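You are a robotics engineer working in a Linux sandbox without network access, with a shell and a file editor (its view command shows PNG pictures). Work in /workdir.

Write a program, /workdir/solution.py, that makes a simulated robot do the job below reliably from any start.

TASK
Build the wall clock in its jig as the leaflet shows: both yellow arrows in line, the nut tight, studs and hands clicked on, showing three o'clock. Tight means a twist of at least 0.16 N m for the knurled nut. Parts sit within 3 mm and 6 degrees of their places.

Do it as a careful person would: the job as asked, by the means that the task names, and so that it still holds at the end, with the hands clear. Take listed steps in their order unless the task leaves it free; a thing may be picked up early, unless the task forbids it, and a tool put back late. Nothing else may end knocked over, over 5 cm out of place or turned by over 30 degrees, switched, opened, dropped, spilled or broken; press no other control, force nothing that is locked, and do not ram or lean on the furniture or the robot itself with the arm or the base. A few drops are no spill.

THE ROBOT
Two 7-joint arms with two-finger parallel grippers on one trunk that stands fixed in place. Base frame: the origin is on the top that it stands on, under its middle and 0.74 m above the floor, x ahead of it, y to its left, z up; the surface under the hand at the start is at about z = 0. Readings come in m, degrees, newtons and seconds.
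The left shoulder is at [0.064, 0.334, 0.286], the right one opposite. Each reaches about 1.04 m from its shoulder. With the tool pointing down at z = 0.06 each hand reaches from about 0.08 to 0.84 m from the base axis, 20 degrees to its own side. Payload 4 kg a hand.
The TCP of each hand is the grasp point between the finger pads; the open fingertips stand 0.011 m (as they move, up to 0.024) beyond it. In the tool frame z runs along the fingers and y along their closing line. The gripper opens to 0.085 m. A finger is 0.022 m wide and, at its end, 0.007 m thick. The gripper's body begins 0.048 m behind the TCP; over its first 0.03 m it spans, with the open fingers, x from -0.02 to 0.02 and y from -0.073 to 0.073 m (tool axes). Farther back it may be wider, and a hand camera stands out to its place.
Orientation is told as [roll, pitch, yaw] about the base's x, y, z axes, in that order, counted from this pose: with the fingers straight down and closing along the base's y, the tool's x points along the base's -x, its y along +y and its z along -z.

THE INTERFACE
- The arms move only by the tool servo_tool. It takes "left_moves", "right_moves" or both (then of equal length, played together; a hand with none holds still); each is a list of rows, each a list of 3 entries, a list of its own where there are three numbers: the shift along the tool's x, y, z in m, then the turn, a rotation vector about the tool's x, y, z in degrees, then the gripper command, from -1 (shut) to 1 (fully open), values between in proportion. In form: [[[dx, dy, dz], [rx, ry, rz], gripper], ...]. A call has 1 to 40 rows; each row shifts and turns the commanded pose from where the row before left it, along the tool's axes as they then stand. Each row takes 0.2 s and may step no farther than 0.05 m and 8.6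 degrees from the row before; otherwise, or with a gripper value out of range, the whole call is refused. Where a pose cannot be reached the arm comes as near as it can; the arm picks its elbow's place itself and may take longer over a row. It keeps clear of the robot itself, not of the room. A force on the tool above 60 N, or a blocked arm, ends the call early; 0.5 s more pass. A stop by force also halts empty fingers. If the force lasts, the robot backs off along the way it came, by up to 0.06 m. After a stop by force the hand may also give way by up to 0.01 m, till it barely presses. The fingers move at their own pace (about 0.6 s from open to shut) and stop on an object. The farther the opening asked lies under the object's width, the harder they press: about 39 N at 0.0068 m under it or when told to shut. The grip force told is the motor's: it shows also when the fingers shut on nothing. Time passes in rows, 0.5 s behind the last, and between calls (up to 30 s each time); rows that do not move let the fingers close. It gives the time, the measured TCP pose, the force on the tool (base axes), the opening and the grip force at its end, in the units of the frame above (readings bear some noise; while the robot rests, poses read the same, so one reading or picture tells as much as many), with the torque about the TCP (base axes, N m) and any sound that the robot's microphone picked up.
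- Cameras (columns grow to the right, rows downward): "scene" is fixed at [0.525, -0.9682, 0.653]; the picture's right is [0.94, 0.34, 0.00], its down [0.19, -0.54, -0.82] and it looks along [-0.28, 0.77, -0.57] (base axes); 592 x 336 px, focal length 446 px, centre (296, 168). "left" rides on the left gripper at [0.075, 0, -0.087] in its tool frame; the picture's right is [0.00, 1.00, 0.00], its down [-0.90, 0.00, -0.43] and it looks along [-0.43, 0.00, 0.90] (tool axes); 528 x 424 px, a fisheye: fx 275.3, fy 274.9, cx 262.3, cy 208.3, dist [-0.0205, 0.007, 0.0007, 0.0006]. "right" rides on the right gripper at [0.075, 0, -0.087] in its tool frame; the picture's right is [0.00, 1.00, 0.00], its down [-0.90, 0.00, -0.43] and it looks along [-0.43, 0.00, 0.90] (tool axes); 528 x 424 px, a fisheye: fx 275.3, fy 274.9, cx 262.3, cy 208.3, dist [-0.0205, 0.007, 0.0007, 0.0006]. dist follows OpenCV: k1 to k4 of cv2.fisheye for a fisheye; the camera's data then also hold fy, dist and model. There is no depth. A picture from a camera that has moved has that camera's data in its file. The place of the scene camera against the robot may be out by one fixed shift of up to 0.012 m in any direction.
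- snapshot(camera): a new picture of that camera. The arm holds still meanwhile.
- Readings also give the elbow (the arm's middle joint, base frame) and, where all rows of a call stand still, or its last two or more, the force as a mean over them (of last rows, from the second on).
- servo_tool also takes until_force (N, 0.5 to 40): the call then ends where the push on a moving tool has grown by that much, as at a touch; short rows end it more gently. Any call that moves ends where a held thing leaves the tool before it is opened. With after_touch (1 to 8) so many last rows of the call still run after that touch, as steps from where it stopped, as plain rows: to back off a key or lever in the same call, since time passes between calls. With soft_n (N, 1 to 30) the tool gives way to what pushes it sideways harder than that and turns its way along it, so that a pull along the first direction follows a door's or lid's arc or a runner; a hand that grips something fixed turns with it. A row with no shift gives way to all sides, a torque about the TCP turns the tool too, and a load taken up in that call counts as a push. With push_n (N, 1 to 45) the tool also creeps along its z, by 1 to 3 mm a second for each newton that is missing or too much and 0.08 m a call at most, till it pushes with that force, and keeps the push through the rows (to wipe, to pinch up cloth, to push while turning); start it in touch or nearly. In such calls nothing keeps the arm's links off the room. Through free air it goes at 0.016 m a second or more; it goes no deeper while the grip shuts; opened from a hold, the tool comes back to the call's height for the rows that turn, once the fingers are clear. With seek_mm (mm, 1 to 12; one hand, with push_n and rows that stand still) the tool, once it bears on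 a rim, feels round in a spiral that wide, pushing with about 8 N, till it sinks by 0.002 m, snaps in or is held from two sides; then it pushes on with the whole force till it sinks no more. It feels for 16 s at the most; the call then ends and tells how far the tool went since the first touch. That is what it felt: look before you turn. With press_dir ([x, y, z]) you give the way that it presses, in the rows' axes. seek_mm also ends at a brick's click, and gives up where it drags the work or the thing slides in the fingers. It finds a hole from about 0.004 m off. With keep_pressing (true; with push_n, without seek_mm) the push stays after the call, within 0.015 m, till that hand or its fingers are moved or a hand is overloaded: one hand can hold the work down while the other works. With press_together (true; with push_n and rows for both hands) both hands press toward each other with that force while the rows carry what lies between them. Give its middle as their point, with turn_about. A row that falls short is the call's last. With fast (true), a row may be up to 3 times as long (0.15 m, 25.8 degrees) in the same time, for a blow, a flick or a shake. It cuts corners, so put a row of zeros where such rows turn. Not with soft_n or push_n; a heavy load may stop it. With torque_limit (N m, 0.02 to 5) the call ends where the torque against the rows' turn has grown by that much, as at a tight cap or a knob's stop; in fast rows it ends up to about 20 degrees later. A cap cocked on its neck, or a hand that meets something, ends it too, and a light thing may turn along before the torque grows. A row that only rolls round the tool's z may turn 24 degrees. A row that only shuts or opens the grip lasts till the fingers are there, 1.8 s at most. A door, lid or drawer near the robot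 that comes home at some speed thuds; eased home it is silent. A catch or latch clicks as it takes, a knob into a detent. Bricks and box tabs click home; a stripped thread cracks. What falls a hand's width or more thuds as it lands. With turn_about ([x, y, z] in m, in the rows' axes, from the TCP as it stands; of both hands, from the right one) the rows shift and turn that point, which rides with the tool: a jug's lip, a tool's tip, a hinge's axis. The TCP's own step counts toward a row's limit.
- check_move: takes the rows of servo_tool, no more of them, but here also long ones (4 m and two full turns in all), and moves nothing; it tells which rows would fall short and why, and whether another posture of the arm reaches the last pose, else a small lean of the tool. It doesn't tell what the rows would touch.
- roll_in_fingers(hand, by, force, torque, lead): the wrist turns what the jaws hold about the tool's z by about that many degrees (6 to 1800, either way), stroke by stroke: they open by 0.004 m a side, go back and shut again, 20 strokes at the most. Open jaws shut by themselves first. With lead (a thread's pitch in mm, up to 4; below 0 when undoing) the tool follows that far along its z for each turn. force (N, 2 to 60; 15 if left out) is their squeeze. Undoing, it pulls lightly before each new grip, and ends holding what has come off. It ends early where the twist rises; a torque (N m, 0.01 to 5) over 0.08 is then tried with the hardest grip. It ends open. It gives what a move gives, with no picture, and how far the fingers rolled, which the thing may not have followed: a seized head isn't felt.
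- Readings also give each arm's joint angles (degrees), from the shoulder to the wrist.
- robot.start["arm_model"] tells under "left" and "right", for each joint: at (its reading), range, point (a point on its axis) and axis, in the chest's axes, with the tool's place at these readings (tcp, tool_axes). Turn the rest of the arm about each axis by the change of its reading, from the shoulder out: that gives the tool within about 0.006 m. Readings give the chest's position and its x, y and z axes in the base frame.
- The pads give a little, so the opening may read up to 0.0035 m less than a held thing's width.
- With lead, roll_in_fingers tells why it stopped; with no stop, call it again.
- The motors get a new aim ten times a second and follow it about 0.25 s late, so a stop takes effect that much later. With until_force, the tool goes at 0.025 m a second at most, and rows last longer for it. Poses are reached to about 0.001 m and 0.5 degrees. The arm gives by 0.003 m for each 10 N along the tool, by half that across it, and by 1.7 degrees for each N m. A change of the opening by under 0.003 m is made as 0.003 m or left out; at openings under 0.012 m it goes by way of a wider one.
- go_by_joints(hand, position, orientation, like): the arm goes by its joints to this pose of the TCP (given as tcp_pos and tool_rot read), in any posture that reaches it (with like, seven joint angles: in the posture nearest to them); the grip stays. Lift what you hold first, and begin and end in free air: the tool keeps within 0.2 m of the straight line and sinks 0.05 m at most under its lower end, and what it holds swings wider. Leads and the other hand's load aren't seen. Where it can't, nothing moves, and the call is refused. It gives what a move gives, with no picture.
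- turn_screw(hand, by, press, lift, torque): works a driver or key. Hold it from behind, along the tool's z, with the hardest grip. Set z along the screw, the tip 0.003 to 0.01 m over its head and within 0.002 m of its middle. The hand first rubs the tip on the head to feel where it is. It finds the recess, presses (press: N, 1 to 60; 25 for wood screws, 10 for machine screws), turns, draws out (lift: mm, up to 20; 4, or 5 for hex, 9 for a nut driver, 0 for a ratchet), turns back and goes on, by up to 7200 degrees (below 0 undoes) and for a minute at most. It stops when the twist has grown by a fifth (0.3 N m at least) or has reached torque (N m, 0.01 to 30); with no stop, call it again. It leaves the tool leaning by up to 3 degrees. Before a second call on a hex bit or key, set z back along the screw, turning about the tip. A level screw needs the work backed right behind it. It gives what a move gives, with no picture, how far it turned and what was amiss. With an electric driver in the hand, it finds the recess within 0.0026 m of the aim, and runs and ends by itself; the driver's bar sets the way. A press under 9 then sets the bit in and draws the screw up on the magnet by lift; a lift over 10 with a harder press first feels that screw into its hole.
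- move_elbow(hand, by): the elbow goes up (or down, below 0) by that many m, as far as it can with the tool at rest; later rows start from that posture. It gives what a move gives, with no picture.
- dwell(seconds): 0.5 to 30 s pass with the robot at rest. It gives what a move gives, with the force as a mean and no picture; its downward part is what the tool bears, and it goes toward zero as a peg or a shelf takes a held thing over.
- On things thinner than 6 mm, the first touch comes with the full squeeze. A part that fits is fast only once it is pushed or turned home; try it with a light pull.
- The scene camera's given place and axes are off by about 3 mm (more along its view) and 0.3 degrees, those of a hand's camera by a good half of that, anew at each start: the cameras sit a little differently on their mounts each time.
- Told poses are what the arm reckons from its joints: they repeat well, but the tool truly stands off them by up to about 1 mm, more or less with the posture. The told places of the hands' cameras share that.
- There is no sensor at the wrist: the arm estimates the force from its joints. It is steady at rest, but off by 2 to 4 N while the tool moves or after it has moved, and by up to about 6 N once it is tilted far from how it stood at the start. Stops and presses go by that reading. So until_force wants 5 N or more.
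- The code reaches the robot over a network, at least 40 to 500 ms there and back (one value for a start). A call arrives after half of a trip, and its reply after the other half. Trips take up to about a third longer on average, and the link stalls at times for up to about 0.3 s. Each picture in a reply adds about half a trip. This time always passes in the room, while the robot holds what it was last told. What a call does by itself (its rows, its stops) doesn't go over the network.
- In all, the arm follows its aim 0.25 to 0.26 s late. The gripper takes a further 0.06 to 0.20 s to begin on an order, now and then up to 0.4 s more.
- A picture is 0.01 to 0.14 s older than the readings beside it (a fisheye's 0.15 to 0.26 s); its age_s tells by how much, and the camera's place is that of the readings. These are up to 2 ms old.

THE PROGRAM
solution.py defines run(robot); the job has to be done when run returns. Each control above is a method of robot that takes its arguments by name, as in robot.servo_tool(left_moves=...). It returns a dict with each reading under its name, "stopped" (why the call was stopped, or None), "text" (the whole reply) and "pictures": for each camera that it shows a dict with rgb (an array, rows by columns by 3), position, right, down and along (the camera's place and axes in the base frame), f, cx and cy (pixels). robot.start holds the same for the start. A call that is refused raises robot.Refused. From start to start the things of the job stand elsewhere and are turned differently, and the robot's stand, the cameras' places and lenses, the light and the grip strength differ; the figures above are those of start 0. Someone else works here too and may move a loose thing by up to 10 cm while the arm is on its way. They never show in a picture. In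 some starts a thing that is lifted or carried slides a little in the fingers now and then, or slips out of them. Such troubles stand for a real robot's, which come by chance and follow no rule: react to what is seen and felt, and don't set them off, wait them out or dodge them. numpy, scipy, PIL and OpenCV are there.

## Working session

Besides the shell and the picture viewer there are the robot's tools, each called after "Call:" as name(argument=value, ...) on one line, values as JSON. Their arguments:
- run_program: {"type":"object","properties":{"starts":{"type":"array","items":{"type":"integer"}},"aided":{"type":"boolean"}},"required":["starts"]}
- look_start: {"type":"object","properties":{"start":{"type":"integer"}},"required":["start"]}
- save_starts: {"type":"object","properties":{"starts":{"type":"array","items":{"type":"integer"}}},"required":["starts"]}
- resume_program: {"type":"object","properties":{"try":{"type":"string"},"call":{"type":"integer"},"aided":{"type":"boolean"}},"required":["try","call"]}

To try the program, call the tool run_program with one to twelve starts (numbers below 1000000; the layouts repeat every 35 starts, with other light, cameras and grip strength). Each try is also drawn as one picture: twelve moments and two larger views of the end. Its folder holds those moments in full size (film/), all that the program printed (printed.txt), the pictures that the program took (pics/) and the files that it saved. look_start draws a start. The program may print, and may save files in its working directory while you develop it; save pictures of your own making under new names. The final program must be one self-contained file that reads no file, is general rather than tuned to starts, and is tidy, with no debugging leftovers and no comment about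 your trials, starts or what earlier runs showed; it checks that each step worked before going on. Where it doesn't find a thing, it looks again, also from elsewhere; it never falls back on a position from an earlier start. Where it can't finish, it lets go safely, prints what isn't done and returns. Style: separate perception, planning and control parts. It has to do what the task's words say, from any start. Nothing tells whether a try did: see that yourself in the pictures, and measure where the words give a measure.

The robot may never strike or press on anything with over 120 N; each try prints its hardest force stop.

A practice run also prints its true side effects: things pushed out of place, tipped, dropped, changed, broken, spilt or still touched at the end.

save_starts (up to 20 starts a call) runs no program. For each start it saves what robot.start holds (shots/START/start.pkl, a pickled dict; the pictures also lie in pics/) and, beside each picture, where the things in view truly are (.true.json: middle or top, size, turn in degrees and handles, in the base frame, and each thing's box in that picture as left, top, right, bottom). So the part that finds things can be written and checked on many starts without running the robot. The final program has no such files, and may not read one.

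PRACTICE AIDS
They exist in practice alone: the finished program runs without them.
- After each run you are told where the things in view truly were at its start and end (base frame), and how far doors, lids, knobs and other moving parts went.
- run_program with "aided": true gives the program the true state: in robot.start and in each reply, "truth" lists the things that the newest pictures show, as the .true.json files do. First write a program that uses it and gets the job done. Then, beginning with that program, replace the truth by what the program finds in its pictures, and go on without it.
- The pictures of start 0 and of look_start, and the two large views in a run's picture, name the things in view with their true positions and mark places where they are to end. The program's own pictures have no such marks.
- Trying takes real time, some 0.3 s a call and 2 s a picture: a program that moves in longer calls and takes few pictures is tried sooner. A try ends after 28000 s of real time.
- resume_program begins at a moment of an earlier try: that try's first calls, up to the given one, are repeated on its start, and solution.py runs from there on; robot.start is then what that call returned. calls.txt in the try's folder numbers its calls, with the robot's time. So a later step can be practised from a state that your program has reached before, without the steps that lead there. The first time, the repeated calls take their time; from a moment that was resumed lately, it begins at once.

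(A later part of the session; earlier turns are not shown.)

```bash
cd /workdir && cat src/65_grasps.py
```

```text
# ======================================================================================
# Planning: grasps and places
# ======================================================================================

STAND_OFF = 0.045
LIFT = 0.05
SHOVE = 0.018
PAD_CLEARANCE = 0.8 * MM
MAX_LEAN, MAX_INCLINE = 63.0, 36.0
TOPPLING = 55
JIG_SHADOW = 0.12


class Grip:
    """A way to hold a part: closing lines, the width along them, and a patch for the pads to cover (mm)."""

    def __init__(self, lines, width, patch, least_cover, squeeze=99.0, cost=0.0):
        self.lines, self.width, self.patch = lines, width * MM, np.array(patch) * MM
        self.least_cover, self.clench, self.cost = least_cover, max(0.0, width - squeeze) * MM, cost
        self.centre = self.patch.mean(0)


def along_axis(low, high):
    return np.linspace(low * Z, high * Z, 19)


def across_axis(radius, height):
    return [np.r_[spot, height] for share in (0.5, 1.0) for spot in circle(radius * share, sides=10)]


AROUND = [direction(angle) for angle in range(0, 360, 15)]
END_GRIP = Grip([Z, -Z], 15.5, across_axis(2.2, 1.25), 0.95, cost=1.0)
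HUB_GRIPS = [Grip([direction(angle) for angle in (90, 270, 75, 105, 255, 285)], 14.0, along_axis(1, 7), 0.55),
             Grip([Z, -Z], 7.0, across_axis(6, 3.5), 0.3, cost=0.5)]
GRIPS = {MOVEMENT_KIND: [Grip(AROUND[::6], 55.6, along_axis(8, 16), 0.75, squeeze=18)],
         RUBBER_KIND: [Grip(AROUND, 26.0, along_axis(-3, 2), 0.15, squeeze=3)],
         STEEL_KIND: [Grip(AROUND, 22.8, along_axis(-3.6, 1.6), 0.1, squeeze=3)],
         NUT_KIND: [Grip(AROUND, 23.2, along_axis(1.5, 7), 0.6, squeeze=3)],
         GOLD_KIND: [Grip(AROUND, 17.6, along_axis(0, 9), 0.4), END_GRIP],
         WHITE_KIND: [Grip(AROUND, 11.8, along_axis(0, 9), 0.4), END_GRIP],
         HOUR_KIND: HUB_GRIPS, MINUTE_KIND: HUB_GRIPS}


class Grasp:
    """The tool's pose in a part's frame, and the room (m) that each open pad leaves."""

    def __init__(self, grip, tool, spare):
        self.grip, self.tool, self.spare = grip, tool, spare
        self.opening = grip.width + 2 * spare
        self.probes = hand_probes(self.opening, 0.8 if spare > 1.9 * MM else 0.0, spare / MM)

    @property
    def slant(self):
        return angle_between(-self.tool.axis, Z)

    def pad_corners(self):
        """The corners of the open fingertips, in the part's frame."""
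        return self.tool.apply([[x * PAD_HALF_WIDTH, side * (self.opening / 2 + y), fingertip(self.grip.width)]
                                for x in (-1, 1) for side in (-1, 1) for y in (0.0, 7.5 * MM)])


def backed(tool, distance):
    return tool.shifted(-tool.axis * distance)


def tidy_pose(kind, pose):
    """The same pose of a round part with its upper face as z and its y axis level."""
    if kind.two_sided and pose.tilt > 90:
        pose = pose @ Pose(2 * kind.middle, turn(X, 180))
    return Pose(pose.p, turn(Z, heading(pose.axis)) @ turn(Y, pose.tilt)) if kind.spins else pose


class Load:
    """A part in a hand, with its pose in the tool frame."""

    def __init__(self, kind, grasp, pose):
        """The pads have centred the part and squared it to their closing line."""
        self.kind, self.grasp = kind, grasp
        centre = pose.apply(grasp.grip.centre)
        self.place(pose.turned(shortest_turn(pose.R @ grasp.tool.R[:, 1], Y), centre).shifted(-centre[1] * Y))

    def place(self, pose):
        self.pose, self.grasp = pose, Grasp(self.grasp.grip, pose.inverse(), self.grasp.spare)


class Seat:
    """A part's place in the clock: on the jig for the movement, else on the movement or the disc.

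    In mm from the seat: the pads stay above floor, and below catch a part can no longer miss its way.
    The tool slants by no more than slant.
    """

    LIMITS = {MOVEMENT_KIND: (8.5, 2.5, 15), DISC_KIND: (0.0, 0.0, 0), RUBBER_KIND: (-4.5, 16.0, 40),
              STEEL_KIND: (-4.5, 6.0, 40), NUT_KIND: (1.0, 9.0, 3), GOLD_KIND: (2.0, 4.0, 15),
              WHITE_KIND: (2.0, 4.0, 15), HOUR_KIND: (1.0, 4.0, 15), MINUTE_KIND: (1.0, 4.0, 15)}

    def __init__(self, scene, kind, offset, yaw=0.0, name=None):
        self.scene, self.kind, self.name = scene, kind, name or kind.name
        self.offset = Pose.level(np.array(offset) * MM, yaw)
        floor, catch, self.slant = self.LIMITS[kind]
        self.floor, self.catch = floor * MM, catch * MM
        self.on_shaft = kind is not MOVEMENT_KIND and kind not in STUD_KINDS
        self.clicks = kind in STUD_KINDS + HAND_KINDS

    @property
    def pose(self):
        if self.kind is MOVEMENT_KIND:
            return self.scene.jig @ self.offset
        pose = Pose(Z * DISC_LEVEL * MM, self.scene.jig.R) if self.kind is DISC_KIND else self.scene.base.pose @ self.offset
        return Pose([*self.scene.shaft.p[:2], pose.p[2]], pose.R) if self.on_shaft else pose

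    @property
    def clearance(self):
        """How high over the seat the held part begins to feel its way down."""
        if self.on_shaft:
            return (SHAFT_TOP + 3) * MM - self.pose.p[2]
        return 0.012 if self.kind is MOVEMENT_KIND else 0.009

    @property
    def hover(self):
        """How high over the seat the held part is looked at."""
        return self.clearance + 0.012 if self.on_shaft else 0.035

    def lean(self, axes):
        """How far the tool leans here if it holds the part with these axes; None if it can't."""
        slant = angle_between(-axes[:, 2], Z)
        return slant if slant <= self.slant else None

    def suits(self, grasp):
        """Whether a part can still be put in that has shifted in the fingers."""
        return grasp.slant < self.slant + 6 and grasp.pad_corners()[:, 2].min() > self.floor - 2.5 * MM

    def bears(self, part):
        """Whether a loose part stands on the seat, or over it, so that it only has to be driven home."""
        return (self.kind is not MOVEMENT_KIND and apart(part.pose.p, self.pose.p) < 3.5 * MM
                and self.kind.turn_between(part.pose, self.pose) < (15 if self.kind.spins else 5))

    def drop(self, grasp):
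        """How far above the seat the part is let go, so that the pads stay clear."""
        return max(0.0, PAD_CLEARANCE - grasp.pad_corners()[:, 2].min())

    def tools(self, grasp):
        spins = range(0, 360, 20) if self.kind.spins else [0]
        return [[(self.pose @ Pose.level(np.zeros(3), spin) @ grasp.tool).raised(self.drop(grasp)) for spin in spins]]


def leaflet_steps(scene):
    """The seats in the order in which the leaflet fills them."""
    hours = sorted(HOUR_SPOTS, key=lambda hour: (hour % 3 > 0, hour % 12))
    studs = [Seat(scene, WHITE_KIND if hour % 3 else GOLD_KIND, HOUR_SPOTS[hour] + Z * DISC_THICKNESS,
                  name=f"stud at {hour}") for hour in hours]
    return [Seat(scene, MOVEMENT_KIND, Z * POCKET_FLOOR), Seat(scene, RUBBER_KIND, Z * MOVEMENT_HEIGHT),
            Seat(scene, DISC_KIND, Z * 0), Seat(scene, STEEL_KIND, Z * DISC_THICKNESS), Seat(scene, NUT_KIND, Z * 15.3),
            *studs, Seat(scene, HOUR_KIND, Z * 24.4, yaw=-90.0), Seat(scene, MINUTE_KIND, Z * 32.2)]


class Rest:
    """Free spots on the table where a part may be left with a given tilt; with None, as it lies now."""

    hover = 0.035

    def __init__(self, scene, part, tilt):
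        self.scene, self.part, self.tilt = scene, part, tilt
        self.now_up = part.pose.R[2]
        self.floor = part.kind.shape.low[2] + PAD_CLEARANCE if tilt == 0 else -1.0

    def spots(self):
        scene, here = self.scene, self.part.middle * [1.0, 1.0, 0.0]
        standing = [pose.apply(shape.vertices()) for shape, pose in scene.fixtures + TRUNK]
        standing += [part.middle[None] for part in scene.loose if part.pose.p[2] < 0.02]
        standing += [scene.leaflet.apply([[0.0, side * 0.15, 0.0] for side in (-1, 1)])]
        table = cv2.convexHull(np.vstack(standing)[:, :2].astype(np.float32))
        ticks = np.arange(-0.45, 0.45, 0.02)
        spots = np.stack(np.meshgrid(ticks, ticks, [0.0]), -1).reshape(-1, 3) + scene.jig.p
        spots = spots[[cv2.pointPolygonTest(table, tuple(spot[:2]), False) > 0 for spot in spots]]
        stays = self.tilt is not None and self.part.pose.tilt - self.tilt > 20 and self.part.middle[2] < 0.02
        spots = np.vstack([here, spots]) if stays else spots[apart(spots, here) > 0.04]
        room = np.min([shape.distance(pose.local(spots + Z * height)) for height in (0.005, 0.055)
                       for shape, pose in scene.bodies(but=self.part)[1:]], 0) - self.part.kind.radius
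        free = (room > 0.008) & (apart(spots, scene.jig.p) > JIG_SHADOW + 0.03) & (spots[:, 0] > 0.1)
        cost = apart(spots, here) + 0.5 * apart(spots, scene.jig.p) + 15 * np.maximum(0.0, 0.03 - room)
        chosen = []
        for spot in spots[free][np.argsort(cost[free])]:
            if len(chosen) < 8 and all(apart(spot, other) > 0.06 for other in chosen):
                chosen.append(spot)
        return chosen

    def _up(self, axes):
        """The direction in the part's frame that is to point up."""
        if self.tilt is None:
            return self.now_up
        return turn(np.cross(Z, -axes[:, 2]) + 1e-9 * X, self.tilt) @ Z

    def lean(self, axes):
        up = self._up(axes)
        lean = angle_between(up, -axes[:, 2])
        return lean if lean <= MAX_LEAN and abs(angle_between(up, axes[:, 1]) - 90) <= MAX_INCLINE else None

    def tools(self, grasp):
        kind, up = self.part.kind, self._up(grasp.tool.R)
        lowest = min((kind.shape.vertices() @ up).min(), (grasp.pad_corners() @ up).min() - 0.5 * MM)
        pose = Pose(np.zeros(3), shortest_turn(up, Z))
        pose = pose.shifted(-pose.apply(kind.middle) * [1.0, 1.0, 0.0] - Z * lowest)
        return [[Pose.level(spot, spin) @ pose @ grasp.tool for spin in range(0, 360, 20)] for spot in self.spots]


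def ways_to_rest(scene, part):
    """How a part can be brought nearer to standing free and upright, the best way first."""
    tilts = [0, 90] if part.kind in STUD_KINDS else [0, TOPPLING, 90]
    return [Rest(scene, part, tilt) for tilt in [*(t for t in tilts if t == 0 or t < part.pose.tilt - 20), None]]


class Transfer:
    """Which arm takes a part with which grasp, from which posture, and to what goal."""

    def __init__(self, part, grasp, goal, arm, posture, cost):
        self.part, self.grasp, self.goal, self.arm, self.posture, self.cost = part, grasp, goal, arm, posture, cost


class GraspPlanner:
    """Chooses how a part is taken, so that it can be put where it is to go."""

    SIDES, DEPTHS = np.meshgrid(np.arange(-12, 12.1, 0.5) * MM, np.arange(-3, 8.1, 0.25) * MM)

    def __init__(self, crew):
        self.crew, self.scene = crew, crew.scene
        self.failed = []

    def _stigma(self, tool):
        """What it costs to try much the same grasp as one that failed."""
        return 1.5 * sum(tool.gap(other)[0] < 0.012 and tool.gap(other)[1] < 25 for other in self.failed)

    @staticmethod
    def _tool_axes(pose, line):
        """The ways (in the part's frame) in which the tool may stand with its pads closing along a line."""
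        up = pose.R[2]
        if abs(angle_between(up, line) - 90) > MAX_INCLINE:
            return []
        down = unit(line * (line @ up) - up)
        approaches = [turn(line, lean) @ down for lean in (0, 12, -12, 28, -28, 45, -45, 60, -60)]
        if abs(line[2]) < 0.01 and pose.tilt < 55:
            approaches = [-Z, *(approach for approach in approaches if angle_between(approach, -Z) > 6)]
        return [np.array([np.cross(line, approach), line, approach]).T for approach in approaches]

    def _place_pads(self, pose, grip, axes, floor, spare):
        """Tool poses that cover enough of a patch with the fingertips above both floors, each with its cost.

        The first covers it best; the others keep the pads as far to either side as will do.
        """
        sides, depths = self.SIDES.ravel(), self.DEPTHS.ravel()
        patch = (grip.patch - grip.centre) @ axes
        cover = ((np.abs(patch[:, :1] - sides) < PAD_HALF_WIDTH - 0.8 * MM) & (patch[:, 2:] < depths)).mean(0)
        tips = grip.centre + np.outer(sides, axes[:, 0]) + np.outer(depths, axes[:, 2])
        half_span = grip.width / 2 + spare + 7.5 * MM
        ground = self.scene.ground(pose.apply(grip.centre + np.outer([-1, 1], axes[:, 1]) * (half_span - 6 * MM))).max()

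        def lowest(up):
            return tips @ up - abs(axes[:, 0] @ up) * PAD_HALF_WIDTH - abs(axes[:, 1] @ up) * half_span

        good = ((lowest(Z) >= floor - 1e-6) & (lowest(pose.R[2]) + pose.p[2] >= ground + PAD_CLEARANCE - 1e-6)
                & (cover >= grip.least_cover))
        chosen = []
        for aside in (0.0, 7 * MM, -7 * MM) if good.any() else ():
            best = np.argmax(np.where(good, cover - (40 if aside else 4) * np.abs(sides - aside) - 3 * depths, -9.0))
            if all(abs(sides[best] - sides[other]) > 2.5 * MM for other in chosen):
                chosen.append(best)
        return [(2 * (1 - cover[best]) + (best != chosen[0]), Pose(tips[best] - axes[:, 2] * fingertip(grip.width), axes))
                for best in chosen]

    def _grasps(self, part, goal, spare):
        """Grasps that suit a part and its goal, each with how awkward it is."""
        up = part.pose.R[2]
        for grip in GRIPS[part.kind]:
            for axes in (axes for line in grip.lines for axes in self._tool_axes(part.pose, line)):
                lean = goal.lean(axes)
                if lean is None:
                    continue
                sight = angle_between(axes @ MOUNT.axis, -up)
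                angles = np.array([angle_between(axes[:, 2], -up) / 55, lean / (25 if isinstance(goal, Seat) else 55),
                                   (angle_between(axes[:, 1], up) - 90) / 20, max(0.0, sight - 45) / 30])
                for cost, tool in self._place_pads(part.pose, grip, axes, goal.floor, spare):
                    yield grip.cost + angles @ angles + cost, Grasp(grip, tool, spare)

    @staticmethod
    def approach(mover, part, grasp):
        """The posture from which a grasp can be made and the part lifted without touching anything; or None."""
        tool = part.pose @ grasp.tool
        way = [*(backed(tool, back * MM) for back in (0, 1.5, 8, 18, 30, 45)), tool.raised(0.02), tool.raised(LIFT)]
        if not all(mover.hand_fits(pose, 0.0, grasp.probes) for pose in way):
            return None
        return mover.posture_for(backed(tool, STAND_OFF), [tool, tool.raised(LIFT)])

    def can_go_on(self, part):
        """Whether a hand could take a part as it lies and bring it nearer to its seat."""
        part.pose = tidy_pose(part.kind, part.pose)
        goal = Seat(self.scene, part.kind, Z * 0) if part.pose.tilt < 20 else ways_to_rest(self.scene, part)[-2]
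        movers = [self.crew.planner(arm) for arm in self.crew.arms()]
        approaches = ((mover, grasp, self.approach(mover, part, grasp))
                      for _, grasp in self._grasps(part, goal, 6 * MM) for mover in movers)
        return any(isinstance(goal, Seat) or any(self.landings(mover, goal, grasp, posture))
                   for mover, grasp, posture in approaches if posture is not None)

    @staticmethod
    def landings(mover, goal, grasp, joints, useful=lambda tool: True):
        """Ways from a posture to a goal, easy ones first: the cost, the posture above it and the tool's pose."""
        start = mover.chain.forward(joints)[0]
        for rank, tools in enumerate(goal.tools(grasp)):
            options = []
            for tool in sorted(tools, key=lambda tool: start.gap(tool)[1]):
                above = tool.raised(goal.hover)
                if len(options) < 3 and all(mover.hand_fits(pose, 0.0, grasp.probes)
                                            for pose in (tool, backed(tool, 0.02).raised(0.015), above)):
                    posture = mover.posture_for(above, [tool])
                    if posture is not None and useful(tool):
                        options.append((mover.chain.effort(joints, posture) + 0.05 * rank, posture, tool))
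            yield from sorted(options, key=lambda option: option[0])

    def _best(self, part, goal, arms):
        options = [(cost + toll + self._stigma(part.pose @ grasp.tool), grasp)
                   for spare, toll in ((6 * MM, 0.0), (3.5 * MM, 0.6), (2 * MM, 1.6), (1.5 * MM, 4.0))
                   for cost, grasp in self._grasps(part, goal, spare)]
        best = None
        for arm in arms:
            mover, tried = self.crew.planner(arm, but=part), 0
            for cost, grasp in sorted(options, key=lambda o: o[0] + arm.pose.gap(part.pose @ o[1].tool)[1] / 600):
                if tried == 8 or (best and cost + self.crew.toll(arm) + 0.15 > best.cost):
                    continue
                posture = self.approach(mover, part, grasp)
                if posture is None:
                    continue
                tried += 1
                landing = next(self.landings(mover, goal, grasp, posture), None)
                if landing and (not best or cost + self.crew.effort(arm, posture) + landing[0] < best.cost):
                    best = Transfer(part, grasp, goal, arm, posture, cost + self.crew.effort(arm, posture) + landing[0])
        return best

    def transfer(self, errands, arms=None):
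        """The easiest transfer for the first errand (a part and a goal) that allows one; None if none does."""
        for part, goal in errands:
            part.pose = tidy_pose(part.kind, part.pose)
            transfer = self._best(part, goal, arms or self.crew.arms())
            if transfer is not None:
                return transfer
        return None

    def _ways_out(self, part, target):
        """The level directions in which a part can slide, those that lead to more room first."""
        points = part.pose.apply(part.kind.shape.points) + Z * 1.5 * MM
        others = self.scene.bodies(but=part)[1:]

        def inside(probes):
            return np.min([shape.distance(pose.local(probes)) for shape, pose in others], 0) < -0.7 * MM

        points = points[~inside(points)]
        free = [way for way in AROUND if not any(inside(points + way * SHOVE * share).any() for share in (0.25, 0.6, 1))]
        around = target + np.vstack([np.array(AROUND) * far + Z * up for far in (0.012, 0.024) for up in (0.003, 0.02)])
        return sorted(free, key=lambda way: inside(around + way * SHOVE).sum())

    def stroke(self, part):
        """A way for shut fingers to push a part into more room: the arm, a posture and the tool's poses; or None."""
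        target, probes = part.pose.apply(GRIPS[part.kind][0].centre), hand_probes(0.0, 1.2)
        movers = [(arm, self.crew.planner(arm, but=part)) for arm in self.crew.arms()]
        for way in self._ways_out(part, target):
            for lean, depth, aside, spin in itertools.product((0, 20, -20), (4, 1.5), (0, 6, -6), (0, 90, 180, 270)):
                axes = tool_down(heading(way) + spin, lean)
                tool = Pose(target + np.cross(Z, way) * aside * MM - axes[:, 2] * fingertip(0.0), axes)
                tool = tool.raised(target[2] - depth * MM - tool.apply(probes)[:, 2].min())
                while touches(tool.apply(probes), [part.body], 1.5 * MM):
                    tool = tool.shifted(-way * 2 * MM)
                path = [tool.raised(STAND_OFF), tool, tool.shifted(way * (SHOVE + 3 * MM))]
                for arm, mover in movers if not self._stigma(tool) else ():
                    posture = mover.posture_for(path[0], path[1:]) if mover.hand_passes(path, 0.0, probes) else None
                    if posture is not None:
                        return arm, posture, path
        return None


class Straddle:
    """Two half open hands that straddle the disc's rim from opposite sides; the leader's camera rides inward."""

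    OPENING = 0.06
    TOUCH = np.sqrt((DISC_RADIUS * MM) ** 2 - (OPENING / 2) ** 2) + PAD_HALF_WIDTH
    WIDE, BESIDE, TIGHT, HIGH = 0.03, 0.008, -0.007, 0.06
    CARRY = 0.105

    def __init__(self, leader, follower, side):
        self.arms, self.side = (leader, follower), side
        self.postures, self.cost = None, 0.0

    def tools(self, disc, gap):
        """Both tools' poses at a gap from the rim."""
        axes, height = tool_down(self.side + 180), Z * (1 * MM + fingertip(self.OPENING))
        return [disc @ Pose(sense * direction(self.side) * (self.TOUCH + gap) + height, axes) for sense in (1, -1)]

    def check(self, crew, disc, target):
        """Whether both arms can take the disc and carry it to the target; notes their first postures."""
        def at(pose, height):
            return pose.raised(height - pose.p[2])

        stops = [(disc.pose.raised(self.HIGH), self.WIDE), (disc.pose, self.BESIDE), (at(disc.pose, self.CARRY), 0.0),
                 (at(target, self.CARRY), 0.0), (target.raised(-0.002), self.TIGHT), (target, self.BESIDE)]
        paths = list(zip(*(self.tools(pose, gap) for pose, gap in stops)))
        movers = [Mover(arm.chain, crew.scene.bodies(but=disc), hand_probes(self.OPENING, 1.5)) for arm in self.arms]
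        if not all(mover.hand_fits(tool) for mover, path in zip(movers, paths) for tool in path):
            return False
        self.postures = [mover.posture_for(path[0], path[1:]) for mover, path in zip(movers, paths)]
        if any(posture is None for posture in self.postures):
            return False
        ends = [arm.chain.follow(posture, path[1:])[-1] for arm, posture, path in zip(self.arms, self.postures, paths)]
        self.cost = sum(arm.chain.strain(joints) for pair in (self.postures, ends) for arm, joints in zip(self.arms, pair))
        return not any(touches(self.arms[0].chain.limbs(first)[1], self.arms[1].chain.bodies(second)[:3], 0.075)
                       for first, second in (self.postures, ends))


def plan_straddle(crew, disc, target):
    """The easiest way to carry the disc to its target, turning it as far toward the target's yaw as can be."""
    swing = wrap(target.yaw - disc.pose.yaw)
    for most in (90, 60, 30, 0):
        goal = Pose.level(target.p, disc.pose.yaw + np.clip(swing, -most, most))
        options = [Straddle(*arms, side) for arms in (crew.arms(), crew.arms()[::-1]) for side in range(0, 360, 10)]
        options = [option for option in options if option.check(crew, disc, goal)]
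        if options:
            return min(options, key=lambda option: option.cost), goal
    return None, None
```

```bash
cd /workdir && cat src/85_handling.py
```

```text
# ======================================================================================
# Control: handling parts
# ======================================================================================

def heard_snap(reply):
    return "snap" in reply["text"] or "click" in reply["text"]


class Handler:
    """Takes a part with one hand, and sets it down or puts it into the clock."""

    PUSH, OVERTRAVEL = 18.0, 0.018
    PECKS = [(0.0, 0.0), (1.0, 0.0), (-1.0, 0.0), (0.0, 1.0), (0.0, -1.0), (2.0, 0.0), (-2.0, 0.0)]
    PRESS_OPENINGS = {RUBBER_KIND: 0.014, STEEL_KIND: 0.014, NUT_KIND: 0.014, HOUR_KIND: 0.008, MINUTE_KIND: 0.008}
    NUT_TWIST, NUT_PITCH = 0.25, 1.0

    def __init__(self, crew):
        self.crew, self.scene, self.rig = crew, crew.scene, crew.rig
        self.planner = GraspPlanner(crew)

    def carry_out(self, transfer):
        """Takes a part and brings it to its goal. A grasp that fails isn't liked again."""
        self.planner.failed.append(transfer.part.pose @ transfer.grasp.tool)
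        self._pick(transfer)
        (self._put_in if isinstance(transfer.goal, Seat) else self._set_down)(transfer.arm, transfer.goal)
        self.planner.failed.pop()

    def shove(self, part):
        """Pushes a part that no hand can take a little way aside; tells whether there was a way to do so."""
        stroke = self.planner.stroke(part)
        if stroke is None:
            return False
        arm, posture, (_, behind, end) = stroke
        self.planner.failed.append(behind)
        arm.set_grip(0.0)
        self.crew.go(arm, posture, [behind, end])
        part.measured = False
        if not arm.feel(behind):
            arm.feel(end, step=2 * MM)
        arm.glide(arm.aim.shifted(unit(behind.p - end.p) * 2 * MM).raised(STAND_OFF))
        return True

    def _pick(self, transfer):
        arm, part, grasp = transfer.arm, transfer.part, transfer.grasp
        arm.set_grip(grasp.opening)
        self.crew.go(arm, transfer.posture, [part.pose @ grasp.tool, (part.pose @ grasp.tool).raised(LIFT)])
        if not self.scene.confirm(part, self.crew.look(arm)):
            raise Setback(f"the {part.kind.name} isn't where it was")
        tool = part.pose @ grasp.tool
        part.measured = False
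        pads = part.pose.apply(grasp.pad_corners())
        flat = part.kind in WASHER_KINDS and (pads[:, 2] - self.scene.ground(pads)).min() < 1.5 * MM
        arm.glide(backed(tool, STAND_OFF))
        arm.feel(tool.raised(-3.5 * MM if flat else 0.0), 8.0)
        if (tool.p - arm.pose.p) @ tool.axis > (3.5 if flat else 2.5) * MM:
            arm.glide(backed(tool, STAND_OFF))
            raise Setback(f"something is in the way at the {part.kind.name}")
        arm.set_grip(grasp.grip.clench)
        if not arm.holds(grasp.grip.width):
            self._let_go(arm, grasp)
            raise Setback(f"the fingers missed the {part.kind.name}")
        arm.load = Load(part.kind, grasp, arm.pose.inverse() @ part.pose)
        self.scene.loose.remove(part)
        arm.glide(arm.aim.raised(LIFT))

    def _let_go(self, arm, grasp):
        """Opens the fingers and draws the hand back."""
        arm.set_grip(grasp.opening)
        arm.load = None
        arm.glide(backed(arm.aim, 0.02), backed(arm.aim, 0.02).raised(0.025))

    def _bring(self, arm, goal):
        """Takes the load to above its goal; gives the tool's pose at the goal."""
        def useful(tool):
            return goal.tilt == TOPPLING or self.planner.can_go_on(Part(arm.load.kind, tool @ arm.load.pose))

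        query = self.crew.planner(arm), goal, arm.load.grasp, arm.joints
        preferred = self.planner.landings(*query, useful) if isinstance(goal, Rest) else []
        for _, posture, tool in itertools.islice(itertools.chain(preferred, self.planner.landings(*query)), 8):
            try:
                self.crew.go(arm, posture, [tool])
            except NoWay:
                continue
            if not arm.is_laden:
                raise Setback(f"the {arm.load.kind.name} slipped out of the fingers")
            return tool
        raise Setback(f"the {arm.load.kind.name} can't be put down as it is held")

    def _set_down(self, arm, rest):
        tool, load = self._bring(arm, rest), arm.load
        arm.glide(tool.raised(0.009))
        arm.feel(tool.raised(-0.004), 5.0, MM)
        self.scene.loose.append(Part(load.kind, arm.pose @ load.pose, measured=False))
        self._let_go(arm, load.grasp)

    def _take_aim(self, arm, seat):
        """The tool's pose that puts the load on its seat, by a picture of both."""
        load, view = arm.load, self.crew.look(arm)
        fit = measure_load(view, load)
        if fit.score > 0.8 * load.kind.least_score:
            load.place(fit.pose)
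        held = arm.pose @ load.pose
        if self.scene.built and not self.scene.refit_clock(view, [(load.kind.shape, held)]):
            raise Setback("the clock doesn't show in its jig")
        if not (arm.holds(load.grasp.grip.width) and seat.suits(load.grasp)):
            raise Setback(f"the {load.kind.name} has slid in the fingers")
        target = Pose(seat.pose.p, shortest_turn(held.axis, Z) @ held.R) if load.kind.spins else seat.pose
        return target @ load.pose.inverse()

    def _put_in(self, arm, seat):
        """Puts the load on its seat and notes it as built in."""
        self._bring(arm, seat)
        drive = self._click_in if seat.clicks else self._lower
        for _ in range(3):
            tool = self._take_aim(arm, seat)
            arm.glide(tool.raised(seat.hover), tool.raised(seat.clearance))
            outcome = drive(arm, seat, tool)
            if outcome is not None:
                break
            arm.glide(tool.raised(seat.hover))
        else:
            raise Setback(f"the {seat.name} doesn't go onto its seat")
        grasp, arm.load = arm.load.grasp, None
        part = Part(seat.kind, arm.pose @ grasp.tool.inverse(), measured=False)
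        self.scene.loose.append(part)
        if seat.kind is NUT_KIND and outcome:
            self._tighten(arm, seat, part)
        else:
            self._let_go(arm, grasp)
            self._check(arm, seat, part, outcome)

    def _lower(self, arm, seat, tool):
        """Lowers the load, trying beside a spot that blocks it. Tells whether it went on smoothly; None if not at all."""
        goal = tool.raised(seat.drop(arm.load.grasp) if seat.kind in WASHER_KINDS else -4 * MM)
        for peck in self.PECKS:
            aside = arm.pose.R @ np.r_[peck, 0.0] * [MM, MM, 0.0]
            if any(peck):
                arm.glide(arm.aim.raised(0.002), tool.shifted(aside).raised(arm.aim.p[2] + 0.002 - tool.p[2]))
            touched = arm.feel(goal.shifted(aside), step=(1 if seat.kind is NUT_KIND else 2) * MM)
            held = arm.holds(arm.load.grasp.grip.width)
            if not held or not touched or arm.pose.p[2] - tool.p[2] < seat.catch:
                return held
        return None

    def _click_in(self, arm, seat, tool):
        """Pushes the load home. Tells whether it clicked; None if it didn't find its way in."""
        arm.feel(tool.raised(-self.OVERTRAVEL), self.PUSH, 2 * MM)
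        for seeks_left in (2, 1, 0):
            clicked = heard_snap(self.rig.readings)
            if clicked or arm.pose.p[2] - tool.p[2] < seat.catch:
                return clicked
            if seeks_left:
                arm.glide(arm.pose.raised(0.003))
                arm.seek(self.PUSH, 4 if seat.kind in STUD_KINDS else 3)
        return None

    def _build_in(self, part, pose):
        self.scene.loose.remove(part)
        self.scene.built.append(Part(part.kind, pose))

    def _sightings(self, arm, seat, part):
        """Fits for a part on its seat: from where the arm stands, then from other sides."""
        view = self.crew.look(arm)
        if self.scene.built:
            self.scene.refit_clock(view, [part.body])
        yield self.scene.find_on_seat(seat.kind, seat.pose, [view])
        for spin in (0.0, 120.0):
            views = self.crew.look_at(seat.pose.p, Finder.FROM_NEAR, 0.1, spin=spin)
            for some in (views, views[:1], views[1:]):
                yield self.scene.find_on_seat(seat.kind, seat.pose, some)

    def _check(self, arm, seat, part, felt_right):
        """Notes a part as built in if touch or sight bear that out; presses it home if it stands proud."""
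        if felt_right and seat.kind is not MOVEMENT_KIND:
            return self._build_in(part, seat.pose)
        fit = next((fit for fit in self._sightings(arm, seat, part) if fit.score > seat.kind.least_score), None)
        if fit is None:
            raise Setback(f"the {seat.name} doesn't show on its seat")
        if seat.kind is MOVEMENT_KIND:
            self._build_in(part, Pose.level([*fit.pose.p[:2], seat.pose.p[2]], fit.pose.yaw))
        else:
            part.pose = fit.pose
            self.finish(seat, part)

    def _hover_over(self, place, opening, arms=None):
        """Takes a hand to above a place on the clock, fingers down; gives the arm."""
        def moves(arm):
            for side in (0, 45, -45, 90, -90, 135, -135, 180):
                tool = Pose(place + Z * fingertip(opening), tool_down(arm.pose.yaw + side))
                yield [tool.raised(0.04), tool.raised(0.015)]

        arm, posture, move = self.crew.easiest(moves, arms, clearance=0.0)
        arm.set_grip(opening)
        self.crew.go(arm, posture, move[1:])
        self.scene.refit_clock(self.crew.look(arm))
        return arm

    def finish(self, seat, part):
        """Brings home a part that already stands on its seat."""
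        part.measured = seat.on_shaft
        if seat.kind is NUT_KIND:
            arm = self._hover_over(part.pose.p, 0.035, [self.crew.right])
            self._straddle_nut(arm)
            return self._tighten(arm, seat, part)
        arm = self._hover_over(part.pose.p + Z * seat.kind.shape.high[2], self.PRESS_OPENINGS.get(seat.kind, 0.0))
        self._press(arm, seat, part)

    def _press(self, arm, seat, part):
        """Sets the fingertips on a part from above, and notes it as built in if it is then down on its seat."""
        top = seat.kind.shape.high[2] + fingertip(self.PRESS_OPENINGS.get(seat.kind, 0.0))
        home = Pose(seat.pose.p + Z * top, tool_down(arm.pose.yaw))
        arm.glide(home.raised(0.03), home.raised(max(0.0, part.pose.p[2] - seat.pose.p[2]) + 0.008))
        arm.feel(home.raised(-self.OVERTRAVEL), self.PUSH if seat.clicks else Arm.TOUCH, 1.5 * MM)
        proud = arm.pose.p[2] - home.p[2]
        arm.glide(home.raised(0.04))
        if abs(proud) > 2.5 * MM:
            part.measured = seat.on_shaft and proud > 0
            raise Setback(f"the {seat.name} isn't felt down on its seat")
        self._build_in(part, seat.pose)

    def _straddle_nut(self, arm):
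        """Sets the open fingers on either side of the nut, just above the disc."""
        tip = self.scene.base.pose.p + Z * (DISC_THICKNESS + 1.8) * MM
        tool = Pose(tip + Z * fingertip(GRIPS[NUT_KIND][0].width), tool_down(arm.pose.yaw))
        arm.glide(tool.raised(max(0.0, arm.pose.p[2] - tool.p[2])), tool)

    def _tighten(self, arm, seat, part):
        """Runs the nut down its thread until the twist rises, and feels whether it is down."""
        part.pose, part.measured = seat.pose.raised(0.006), True
        for _ in range(10):
            if arm.roll(360, self.NUT_TWIST, self.NUT_PITCH):
                break
            self.scene.refit_clock(self.crew.look(arm), [part.body])
            self._straddle_nut(arm)
        else:
            part.measured = False
            raise Setback("the nut doesn't get tight")
        arm.glide(arm.pose.raised(0.03))
        arm.set_grip(self.PRESS_OPENINGS[NUT_KIND])
        self.scene.refit_clock(self.crew.look(arm), [part.body])
        self._press(arm, seat, part)

    def recover(self):
        """Gets the hands clear after a setback, and sets down what they still hold."""
        for arm in self.crew.arms():
            if arm.pose.p[2] < 0.15:
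                arm.move([arm.aim.raised(0.03)], 0.02)
            if arm.load is None:
                continue
            part = Part(arm.load.kind, arm.pose @ arm.load.pose, measured=False)
            if not arm.is_laden:
                arm.set_grip(0.0)
            if arm.is_laden:
                rests = (rest for rest in ways_to_rest(self.scene, part) if rest.lean(arm.load.grasp.tool.R) is not None)
                self._set_down(arm, next(rests, Rest(self.scene, part, None)))
            else:
                part.pose = part.pose.raised(self.scene.ground(part.pose.p[None])[0] + 0.005 - part.pose.p[2])
                self.scene.loose.append(part)
                arm.load = None


class DiscCarrier:
    """Carries the disc between both hands, for it is wider than the fingers open."""

    def __init__(self, crew):
        self.crew, self.scene, self.rig = crew, crew.scene, crew.rig
        self.straddle = None

    def _play(self, paths, **options):
        """Moves both tools along their paths of poses, in step."""
        moves = {f"{arm.hand}_moves": [arm.rows(a, b, 1)[0] for a, b in zip(path, path[1:])]
                 for arm, path in zip(self.straddle.arms, paths)}
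        stopped = self.rig.call("servo_tool", **moves, **options)["stopped"]
        for arm, path in zip(self.straddle.arms, paths):
            arm.note_aim(arm.aim @ path[0].inverse() @ path[-1])
        return stopped

    def _reach(self, disc, gap, rows, **options):
        """Sets the hands at a gap from the rim."""
        return self._play([[arm.aim.toward(tool, share) for share in np.linspace(0, 1, rows + 1)]
                           for arm, tool in zip(self.straddle.arms, self.straddle.tools(disc, gap))], **options)

    def _shift(self, start, goal, step, **options):
        """Moves the held disc from one pose to another; gives where it should now be."""
        leader = self.straddle.arms[0]
        distance, angle = start.gap(goal)
        way = [start.toward(goal, share) for share in np.linspace(0, 1, min(39, int(max(distance / step, angle / 3))) + 2)]
        holds = [start.inverse() @ arm.pose for arm in self.straddle.arms]
        if self._play([[pose @ hold for pose in way] for hold in holds], **options) and not options:
            raise Setback("the disc met something on its way")
        return leader.pose @ holds[0].inverse()

    def _see(self, guess):
        """The disc's pose in the leader's picture, near a guess."""
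        view = self.crew.look(self.straddle.arms[0])
        fit = fit_outline(DISC, guess, [view], (3, 3, 3), (2, 2, 2), reaches=(8, 6, 4, 3, 2, 1.5, 1.5))
        if fit.score < DISC_KIND.least_score or fit.pose.tilt > 6:
            raise Setback("the disc isn't where it should be")
        return fit.pose

    def _approach(self, disc):
        paths = zip(self.straddle.tools(disc.pose, Straddle.BESIDE), self.straddle.tools(disc.pose, Straddle.TIGHT))
        for arm, posture, onward in zip(self.straddle.arms, self.straddle.postures, paths):
            arm.set_grip(Straddle.OPENING)
            self.crew.go(arm, posture, onward, alone=arm is self.straddle.arms[0])
        disc.pose = self._see(disc.pose)

    def _let_go(self):
        """Parts the hands, raises them and parks one."""
        arms = self.straddle.arms
        outward = unit((arms[0].pose.p - arms[1].pose.p) * [1.0, 1.0, 0.0])
        for out, up, rows in ((0.013, 0.0, 6), (0.0, 0.06, 3), (0.02, 0.0, 1)):
            self._play([[arm.pose.shifted((sense * out * outward + up * Z) * share) for share in np.linspace(0, 1, rows + 1)]
                        for arm, sense in zip(arms, (1, -1))])

    def carry(self, disc, seat):
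        """Takes the disc over the shaft and down onto the jig's pegs; notes it as built in if it sits right."""
        self.straddle, goal = plan_straddle(self.crew, disc, seat.pose)
        if self.straddle is None:
            raise Setback("the two hands can't get at the disc")
        leader = self.straddle.arms[0]
        self.scene.refit_clock(self.crew.look_at(goal.p + Z * 0.012, Finder.FROM_NEAR, arms=[leader])[0], [disc.body])
        goal = Pose(seat.pose.p, goal.R)
        disc.measured = False
        try:
            self._approach(disc)
            self._reach(disc.pose.raised(0.022), Straddle.BESIDE, 3)
            if self._reach(disc.pose, Straddle.BESIDE, 8, until_force=8.0):
                raise Setback("something is in the way beside the disc")
            self._reach(disc.pose, Straddle.TIGHT, 10)
            disc.pose = self._see(disc.pose)
            high = goal.raised(Straddle.CARRY - goal.p[2])
            for stop, step in ((disc.pose.raised(high.p[2] - disc.pose.p[2]), 0.008), (high, 0.012),
                               (goal.raised(0.022), 0.006)):
                disc.pose = self._shift(disc.pose, stop, step)
                disc.pose = self._see(disc.pose)
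            disc.pose = self._shift(disc.pose, goal.raised(-0.004), 0.002, until_force=6.0)
        finally:
            if apart(leader.pose.p, self.straddle.arms[1].pose.p) < 2 * (Straddle.TOUCH + 0.015):
                self._let_go()
        disc.pose = self._see(disc.pose)
        if abs(disc.pose.p[2] - seat.pose.p[2]) > 2 * MM or disc.pose.gap(seat.pose)[1] > 3.0:
            raise Setback("the disc doesn't sit right yet")
        self.scene.loose.remove(disc)
        self.scene.built.append(Part(DISC_KIND, Pose.level([*disc.pose.p[:2], DISC_LEVEL * MM], disc.pose.yaw)))
```

```bash
cd /workdir && cat src/20_models.py src/90_job.py
```

```text
# ======================================================================================
# Models (sizes in mm; every shape has z up and x toward its arrow, hanger or tip)
# ======================================================================================

POCKET_FLOOR, DISC_LEVEL, SHAFT_TOP = 40.0, 52.0, 91.0
MOVEMENT_HEIGHT = 16.0
DISC_RADIUS, DISC_THICKNESS = 90.0, 14.0
HOUR_RING, ARROW_RING = 74.0, 55.0
PEG_RING = [80.1 * direction(angle)[:2] for angle in range(0, 360, 60)]
HOUR_SPOTS = {hour: HOUR_RING * direction(-30.0 * hour) for hour in range(1, 13)}
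RACK_SPOTS = [(x, y) for x in (-42, 0, 42) for y in (-63, -21, 21, 63)]
WASHER_PEGS = [(-40, 52), (-40, 0), (-40, -52)]
HAND_PEGS = [(3, 39), (45, 39)]

JIG = Shape([cylinder(90, (0, 5.2), sides=48), box((-51.5, 51.5), (-51.5, 51.5), (6, POCKET_FLOOR)),
             box((51, 124), (-19.7, 19.7), (0, 38.6)),
             *[box(x, y, (POCKET_FLOOR, 47)) for x, y in [
                 ((-34, -31), (-31, 31)), ((-31, 31), (-34, -31)), ((-31, 31), (31, 34)),
                 ((31, 34), (-31, -14)), ((31, 34), (14, 31))]],
             box((-11, 11), (89, 111), (0, 3)), box((-11, 11), (-111, -89), (0, 3)),
             cylinder(5, (3, 6), (0, 100), sides=12), cylinder(5, (3, 6), (0, -100), sides=12),
             *[cylinder(5.75, (6, 52), spot, sides=16) for spot in PEG_RING]],
            marks=[([(98.9, -13.8), (120.8, 0), (98.9, 13.8)], 39.3, 1),
                   ([(95.3, -18), (123.3, -18), (123.3, 18), (95.3, 18)], 39.1, 1)], spacing=3)
TRAY = Shape([box((-65, 65), (-75, 75), (0, 8)), box((-8, 58), (-2, 6), (8, 18)),
              *[cylinder(8, (8, 18), spot, sides=16) for spot in WASHER_PEGS],
              *[cylinder(4, (18, 24), spot, sides=12) for spot in WASHER_PEGS],
              *[cylinder(5, (8, 18), spot, sides=12) for spot in HAND_PEGS]], spacing=3)
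RACK = Shape([box((-57, 57), (-78, 78), (0, 12))], holes=RACK_SPOTS, spacing=3)
PEDESTAL = Shape([cylinder(60, (0, 50))], spacing=10)
LEAFLET = Shape([box((0, 1), (-202.5, 202.5), (22, 312))], spacing=8)
LEAFLET_LEAN = 30.0

# Room that the arms keep out of: the table, the leaflet's stand, and all behind it or far beside it.
TABLE = Shape([box((-2000, 2000), (-2000, 2000), (-100, 0))], spacing=5000)
LEAFLET_STAND = Shape([box((-3, 200), (-210, 210), (18, 320))], spacing=5000)
SURROUNDINGS = Shape([box((222, 900), (-2000, 2000), (0, 2000)), box((-2000, 2000), (735, 1500), (0, 2000))],
                     spacing=5000)
UNSEEN = Shape([box((200, 2000), (-2000, 2000), (0, 300))], spacing=5000)

MOVEMENT = Shape([Prism([(27.8, -26.3), (27.8, 26.3), (26.3, 27.8), (-26.3, 27.8), (-27.8, 26.3), (-27.8, -26.3),
                         (-26.3, -27.8), (26.3, -27.8)], 1.2, 15.2), box((28, 46), (-10, 10), (3, 4.5)),
                  cylinder(5, (MOVEMENT_HEIGHT, 35), sides=16), cylinder(3.1, (35, 43.5), sides=12),
                  cylinder(1.4, (43.5, 51), sides=8)])
SHAFT = Shape(MOVEMENT.solids[2:], spacing=0.7)
DISC = Shape([cylinder(DISC_RADIUS, (0, DISC_THICKNESS), sides=72)], holes=[spot[:2] for spot in HOUR_SPOTS.values()],
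             spacing=1.3)
RUBBER_WASHER = Shape([cylinder(13, (0, 2))], marks=[(circle(5.5)[::-1], 2, 1)])
STEEL_WASHER = Shape([cylinder(11.4, (0, 1.6))], marks=[(circle(5.3)[::-1], 1.6, 1)])
NUT = Shape([cylinder(11.7, (0, 7))], marks=[(circle(4.8)[::-1], 7, 1)], creases=0.0)


def stud(radius, height, creases, tone=None):
    return Shape([cylinder(radius, (0, height), tone=tone), cylinder(2.9, (-5, 0), tone="one", sides=12),
                  cylinder(1.9, (-6.5, -5), tone="one", sides=8)], spacing=1, creases=creases)


def clock_hand(length, shoulder, half_width):
    blade = [(5, -3.1), (shoulder, -half_width), (length, 0), (shoulder, half_width), (5, 3.1)]
    return Shape([cylinder(7, (0, 7), tone="one"), Prism(blade, 0, 1.5, "one")])


GOLD_STUD = stud(8.7, 8.5, 0.0)
WHITE_STUD = stud(5.9, 9.0, 0.4, "one")
HOUR_HAND = clock_hand(47, 33, 5.6)
MINUTE_HAND = clock_hand(66, 46, 4.1)


def ramp(value, nil, full):
    return np.clip((value - nil) / (full - nil), 0.0, 1.0)


def whiteness(colour):
    return colour.min(-1)


def redness(colour):
    return 0.4 * (colour[..., 0] - colour[..., 1])


def relative_chroma(colour):
    """How colourful each spot is beside its surroundings, whose light a grey thing throws back."""
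    chroma = colour.max(-1) - colour.min(-1)
    return chroma / np.maximum(0.7, cv2.blur(chroma, (41, 41)))


def is_white(colour):
    return ramp(relative_chroma(colour), 0.85, 0.6)


def is_steel(colour):
    return ramp(relative_chroma(colour), 0.96, 0.82)


def is_brass(colour):
    return ramp(colour @ [-1.0, 2.0, -1.0], 0.25, 0.45) * ramp(colour @ [1.0, -1.0, 0.0], -0.2, 0.0)


def is_red(colour):
    return ramp(colour @ [1.0, -1.0, 0.0], 0.55, 0.85) * ramp(colour @ [0.0, 1.0, -1.0], -0.4, -0.1)


class Finish(typing.NamedTuple):
    """How a surface looks. In a picture (log of r, g, b), the tint rises toward it and the hue is 1 on it."""
    tint: typing.Callable = None
    hue: typing.Callable = None


PLAIN, METAL, WHITE = Finish(), Finish(None, is_steel), Finish(whiteness, is_white)
BRASS, RED = Finish(None, is_brass), Finish(redness, is_red)


class Kind:
    """A sort of part; least_score is how well pictures must bear it out."""

    def __init__(self, name, shape, count, finish, least_score, spins=False, two_sided=False):
        self.name, self.shape, self.count, self.finish, self.least_score = name, shape, count, finish, least_score
        self.spins, self.two_sided = spins, two_sided
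        self.middle = (shape.low + np.minimum(shape.high, [1.0, 1.0, MOVEMENT_HEIGHT * MM])) / 2
        self.radius = float(np.linalg.norm(shape.vertices() - self.middle, axis=1).max())
        self.feet = np.vstack([shape.points, shape.points * [0.6, 0.6, 1.0]])

    def is_steady(self, rotation):
        """Whether a part can lie like this without leaning on anything."""
        on_rim_and_pin = self.shape is GOLD_STUD and abs(angle_between(rotation[:, 2], Z) - 45) < 1
        return np.abs(rotation[2]).max() > 0.9999 or abs(rotation[2, 2]) < 0.01 or on_rim_and_pin

    def turn_between(self, pose, other):
        """The angle between two poses, as far as it shows on such a part."""
        angle = angle_between(pose.axis, other.axis) if self.spins else pose.gap(other)[1]
        return min(angle, 180.0 - angle) if self.two_sided else angle


MOVEMENT_KIND = Kind("movement", MOVEMENT, 1, PLAIN, 0.38)
DISC_KIND = Kind("disc", DISC, 1, PLAIN, 0.55)
RUBBER_KIND = Kind("rubber washer", RUBBER_WASHER, 1, RED, 0.42, spins=True, two_sided=True)
STEEL_KIND = Kind("steel washer", STEEL_WASHER, 1, METAL, 0.41, spins=True, two_sided=True)
NUT_KIND = Kind("knurled nut", NUT, 1, BRASS, 0.33, spins=True, two_sided=True)
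GOLD_KIND = Kind("gold stud", GOLD_STUD, 4, BRASS, 0.27, spins=True)
WHITE_KIND = Kind("white stud", WHITE_STUD, 8, WHITE, 0.28, spins=True)
HOUR_KIND = Kind("hour hand", HOUR_HAND, 1, WHITE, 0.44)
MINUTE_KIND = Kind("minute hand", MINUTE_HAND, 1, WHITE, 0.42)
STUD_KINDS, HAND_KINDS, WASHER_KINDS = [GOLD_KIND, WHITE_KIND], [MINUTE_KIND, HOUR_KIND], [RUBBER_KIND, STEEL_KIND]
SMALL_KINDS = [MOVEMENT_KIND, *HAND_KINDS, NUT_KIND, *WASHER_KINDS, *STUD_KINDS]

# The robot's hand, in its tool frame.
DOWN = np.diag([-1.0, 1.0, -1.0])
FULL_OPENING = 0.085
PAD_HALF_WIDTH = 0.011
MOUNT = Pose([0.075, 0, -0.0873], orthonormal(np.array([[0, 1, 0], [-0.903, 0, -0.4297], [-0.4297, 0, 0.903]]).T))
FISHEYE_FIELD = 1.02
CLEAR_EDGE = 0.15


def fingertip(opening):
    """How far the fingertips stand beyond the TCP."""
    return float(np.interp(opening / MM, [0, 12, 20, 30, 45, 60, 72, 85], [23.8, 24.1, 24.0, 23.3, 21.5, 18.8, 15.4, 10.9])) * MM


def finger_solids(opening, inner=0.0, outer=0.0):
    """Pads and knuckles; the pads are grown toward each other and sideways by so many mm."""
    gap, tip = opening / 2 / MM, fingertip(opening) / MM
    solids = []
    for side in (-1, 1):
        for half_width, (near, far), z in [(11 + outer, (-inner, 7.5 + outer), (tip - 37.5, tip)),
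                                           (16 + outer, (0, 18 + outer), (tip - 45, tip - 35)),
                                           (20 + outer, (-8, 32 + outer), (tip - 62, tip - 45))]:
            solids.append(box((-half_width, half_width), sorted([side * (gap + near), side * (gap + far)]), z))
    return solids


def palm_solids(opening, margin=0.0):
    half_span = max(66.0, opening / 2 / MM + 32)
    blocks = [((-20, 20), (-half_span, half_span), (-100, fingertip(opening) / MM - 62)),
              ((-32, 32), (-40, 40), (-100, -70)), ((-42, 42), (-43, 43), (-170, -100)),
              ((40, 102), (-22, 22), (-122, -80)), ((-62, -35), (-28, 28), (-122, -85)),
              ((40, 86), (-46, 46), (-168, -138))]
    return [box(*[(low - margin, high + margin) for low, high in block]) for block in blocks]


def hand_outline(opening):
    """What of the own hand hides things from its camera."""
    palm = box((-22, 22), (-75, 75), (-100, fingertip(opening) / MM - 62))
    return Shape([*finger_solids(opening, 0.8, 1.0), palm], spacing=50)


def upright(points, radius):
    """A round bar between two points (m), as a shape with its pose."""
    low, high = np.array(points, float)
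    length = np.linalg.norm(high - low) / MM
    return Shape([cylinder(radius, (0, length), sides=12)], spacing=500), Pose(low, shortest_turn(Z, high - low))


# What stands on the table as part of the robot's trunk: the mast and the arms' feet.
TRUNK = [(Shape([cylinder(49, (0, 42), sides=16), cylinder(28, (42, 90), sides=8),
                 box((-122, 72), (-32, 32), (88, 127))], spacing=500), Pose()),
         upright([(0.02, 0, 0.11), (-0.1, 0, 0.6)], 24),
         upright([(0.06, 0.33, 0), (0.06, 0.33, 0.2)], 49), upright([(0.06, -0.33, 0), (0.06, -0.33, 0.2)], 49)]


# ======================================================================================
# The job
# ======================================================================================

class Job:
    """The leaflet's steps, each one tried until it has been seen or felt to work."""

    MOST_MOVES = 16

    def __init__(self, robot):
        self.scene = Scene()
        self.crew = Crew(Rig(robot), self.scene)
        self.finder, self.handler = Finder(self.crew), Handler(self.crew)
        self.planner = self.handler.planner
        self.todo = leaflet_steps(self.scene)

    def _persist(self, move, *arguments):
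        """Repeats a move until it tells that its step is done, getting clear after each setback."""
        moves, troubled = 0, False
        while moves < self.MOST_MOVES:
            try:
                if troubled:
                    self.handler.recover()
                    troubled = False
                if move(*arguments):
                    return
                moves += 1
            except Setback as setback:
                print(f"Setback: {setback}.")
                moves, troubled = moves + setback.weight, True
        raise Setback("too many tries")

    def _set_aside(self, parts):
        """Moves one of some parts to a freer spot, if possible one that gets nearer to upright by that."""
        errands = [(part, rest) for part in parts for rest in ways_to_rest(self.scene, part)]
        transfer = self.planner.transfer(sorted(errands, key=lambda errand: errand[1].tilt is None))
        if transfer is None:
            return any(map(self.handler.shove, parts))
        self.handler.carry_out(transfer)
        return True

    def _clear_jig(self):
        """Takes one stray part from where the disc would cover it; tells whether none is left."""
        self.finder.refresh()
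        return not self._set_aside([part for part in self.scene.loose if part.kind not in (MOVEMENT_KIND, DISC_KIND)
                                    and apart(part.middle, self.scene.jig.p) < JIG_SHADOW])

    def _install(self, seat):
        """Makes one move toward filling a seat; tells whether it is filled."""
        parts = self.finder.parts(seat.kind)
        if seat.kind is DISC_KIND:
            DiscCarrier(self.crew).carry(parts[0], seat)
            return True
        for part in filter(seat.bears, parts):
            self.handler.finish(seat, part)
            return True
        errands = [(part, seat) for part in parts]
        transfer = seat.kind is NUT_KIND and self.planner.transfer(errands, [self.crew.right])
        transfer = transfer or self.planner.transfer(errands)
        if transfer is not None:
            self.handler.carry_out(transfer)
            return True
        neighbours = [part for part in self.scene.loose
                      if part.kind is not DISC_KIND and 0 < apart(part.middle, parts[0].middle) < 0.07]
        if not self._set_aside(parts) and not self._set_aside(neighbours):
            parts[0].measured = False
            raise Setback(f"no hand gets at the {seat.kind.name}")
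        return False

    def prepare(self):
        self._persist(self.finder.find_jig)
        self._persist(self.finder.take_inventory)
        with contextlib.suppress(Setback):
            self._persist(self._clear_jig)

    def build(self):
        while self.todo:
            self._persist(self._install, self.todo[0])
            self.todo.pop(0)

    def withdraw(self):
        """Sets down what the hands hold and takes them clear of the work."""
        for step in (self.handler.recover, *(functools.partial(self.crew.park, arm) for arm in self.crew.arms())):
            try:
                step()
            except Setback as setback:
                print(f"Setback: {setback}.")


def run(robot):
    job = Job(robot)
    try:
        job.prepare()
        job.build()
    except Setback as setback:
        print(f"Giving up: {setback}.")
    job.withdraw()
    print("Not done: " + ", ".join(seat.name for seat in job.todo) if job.todo else "The clock is built.")
```

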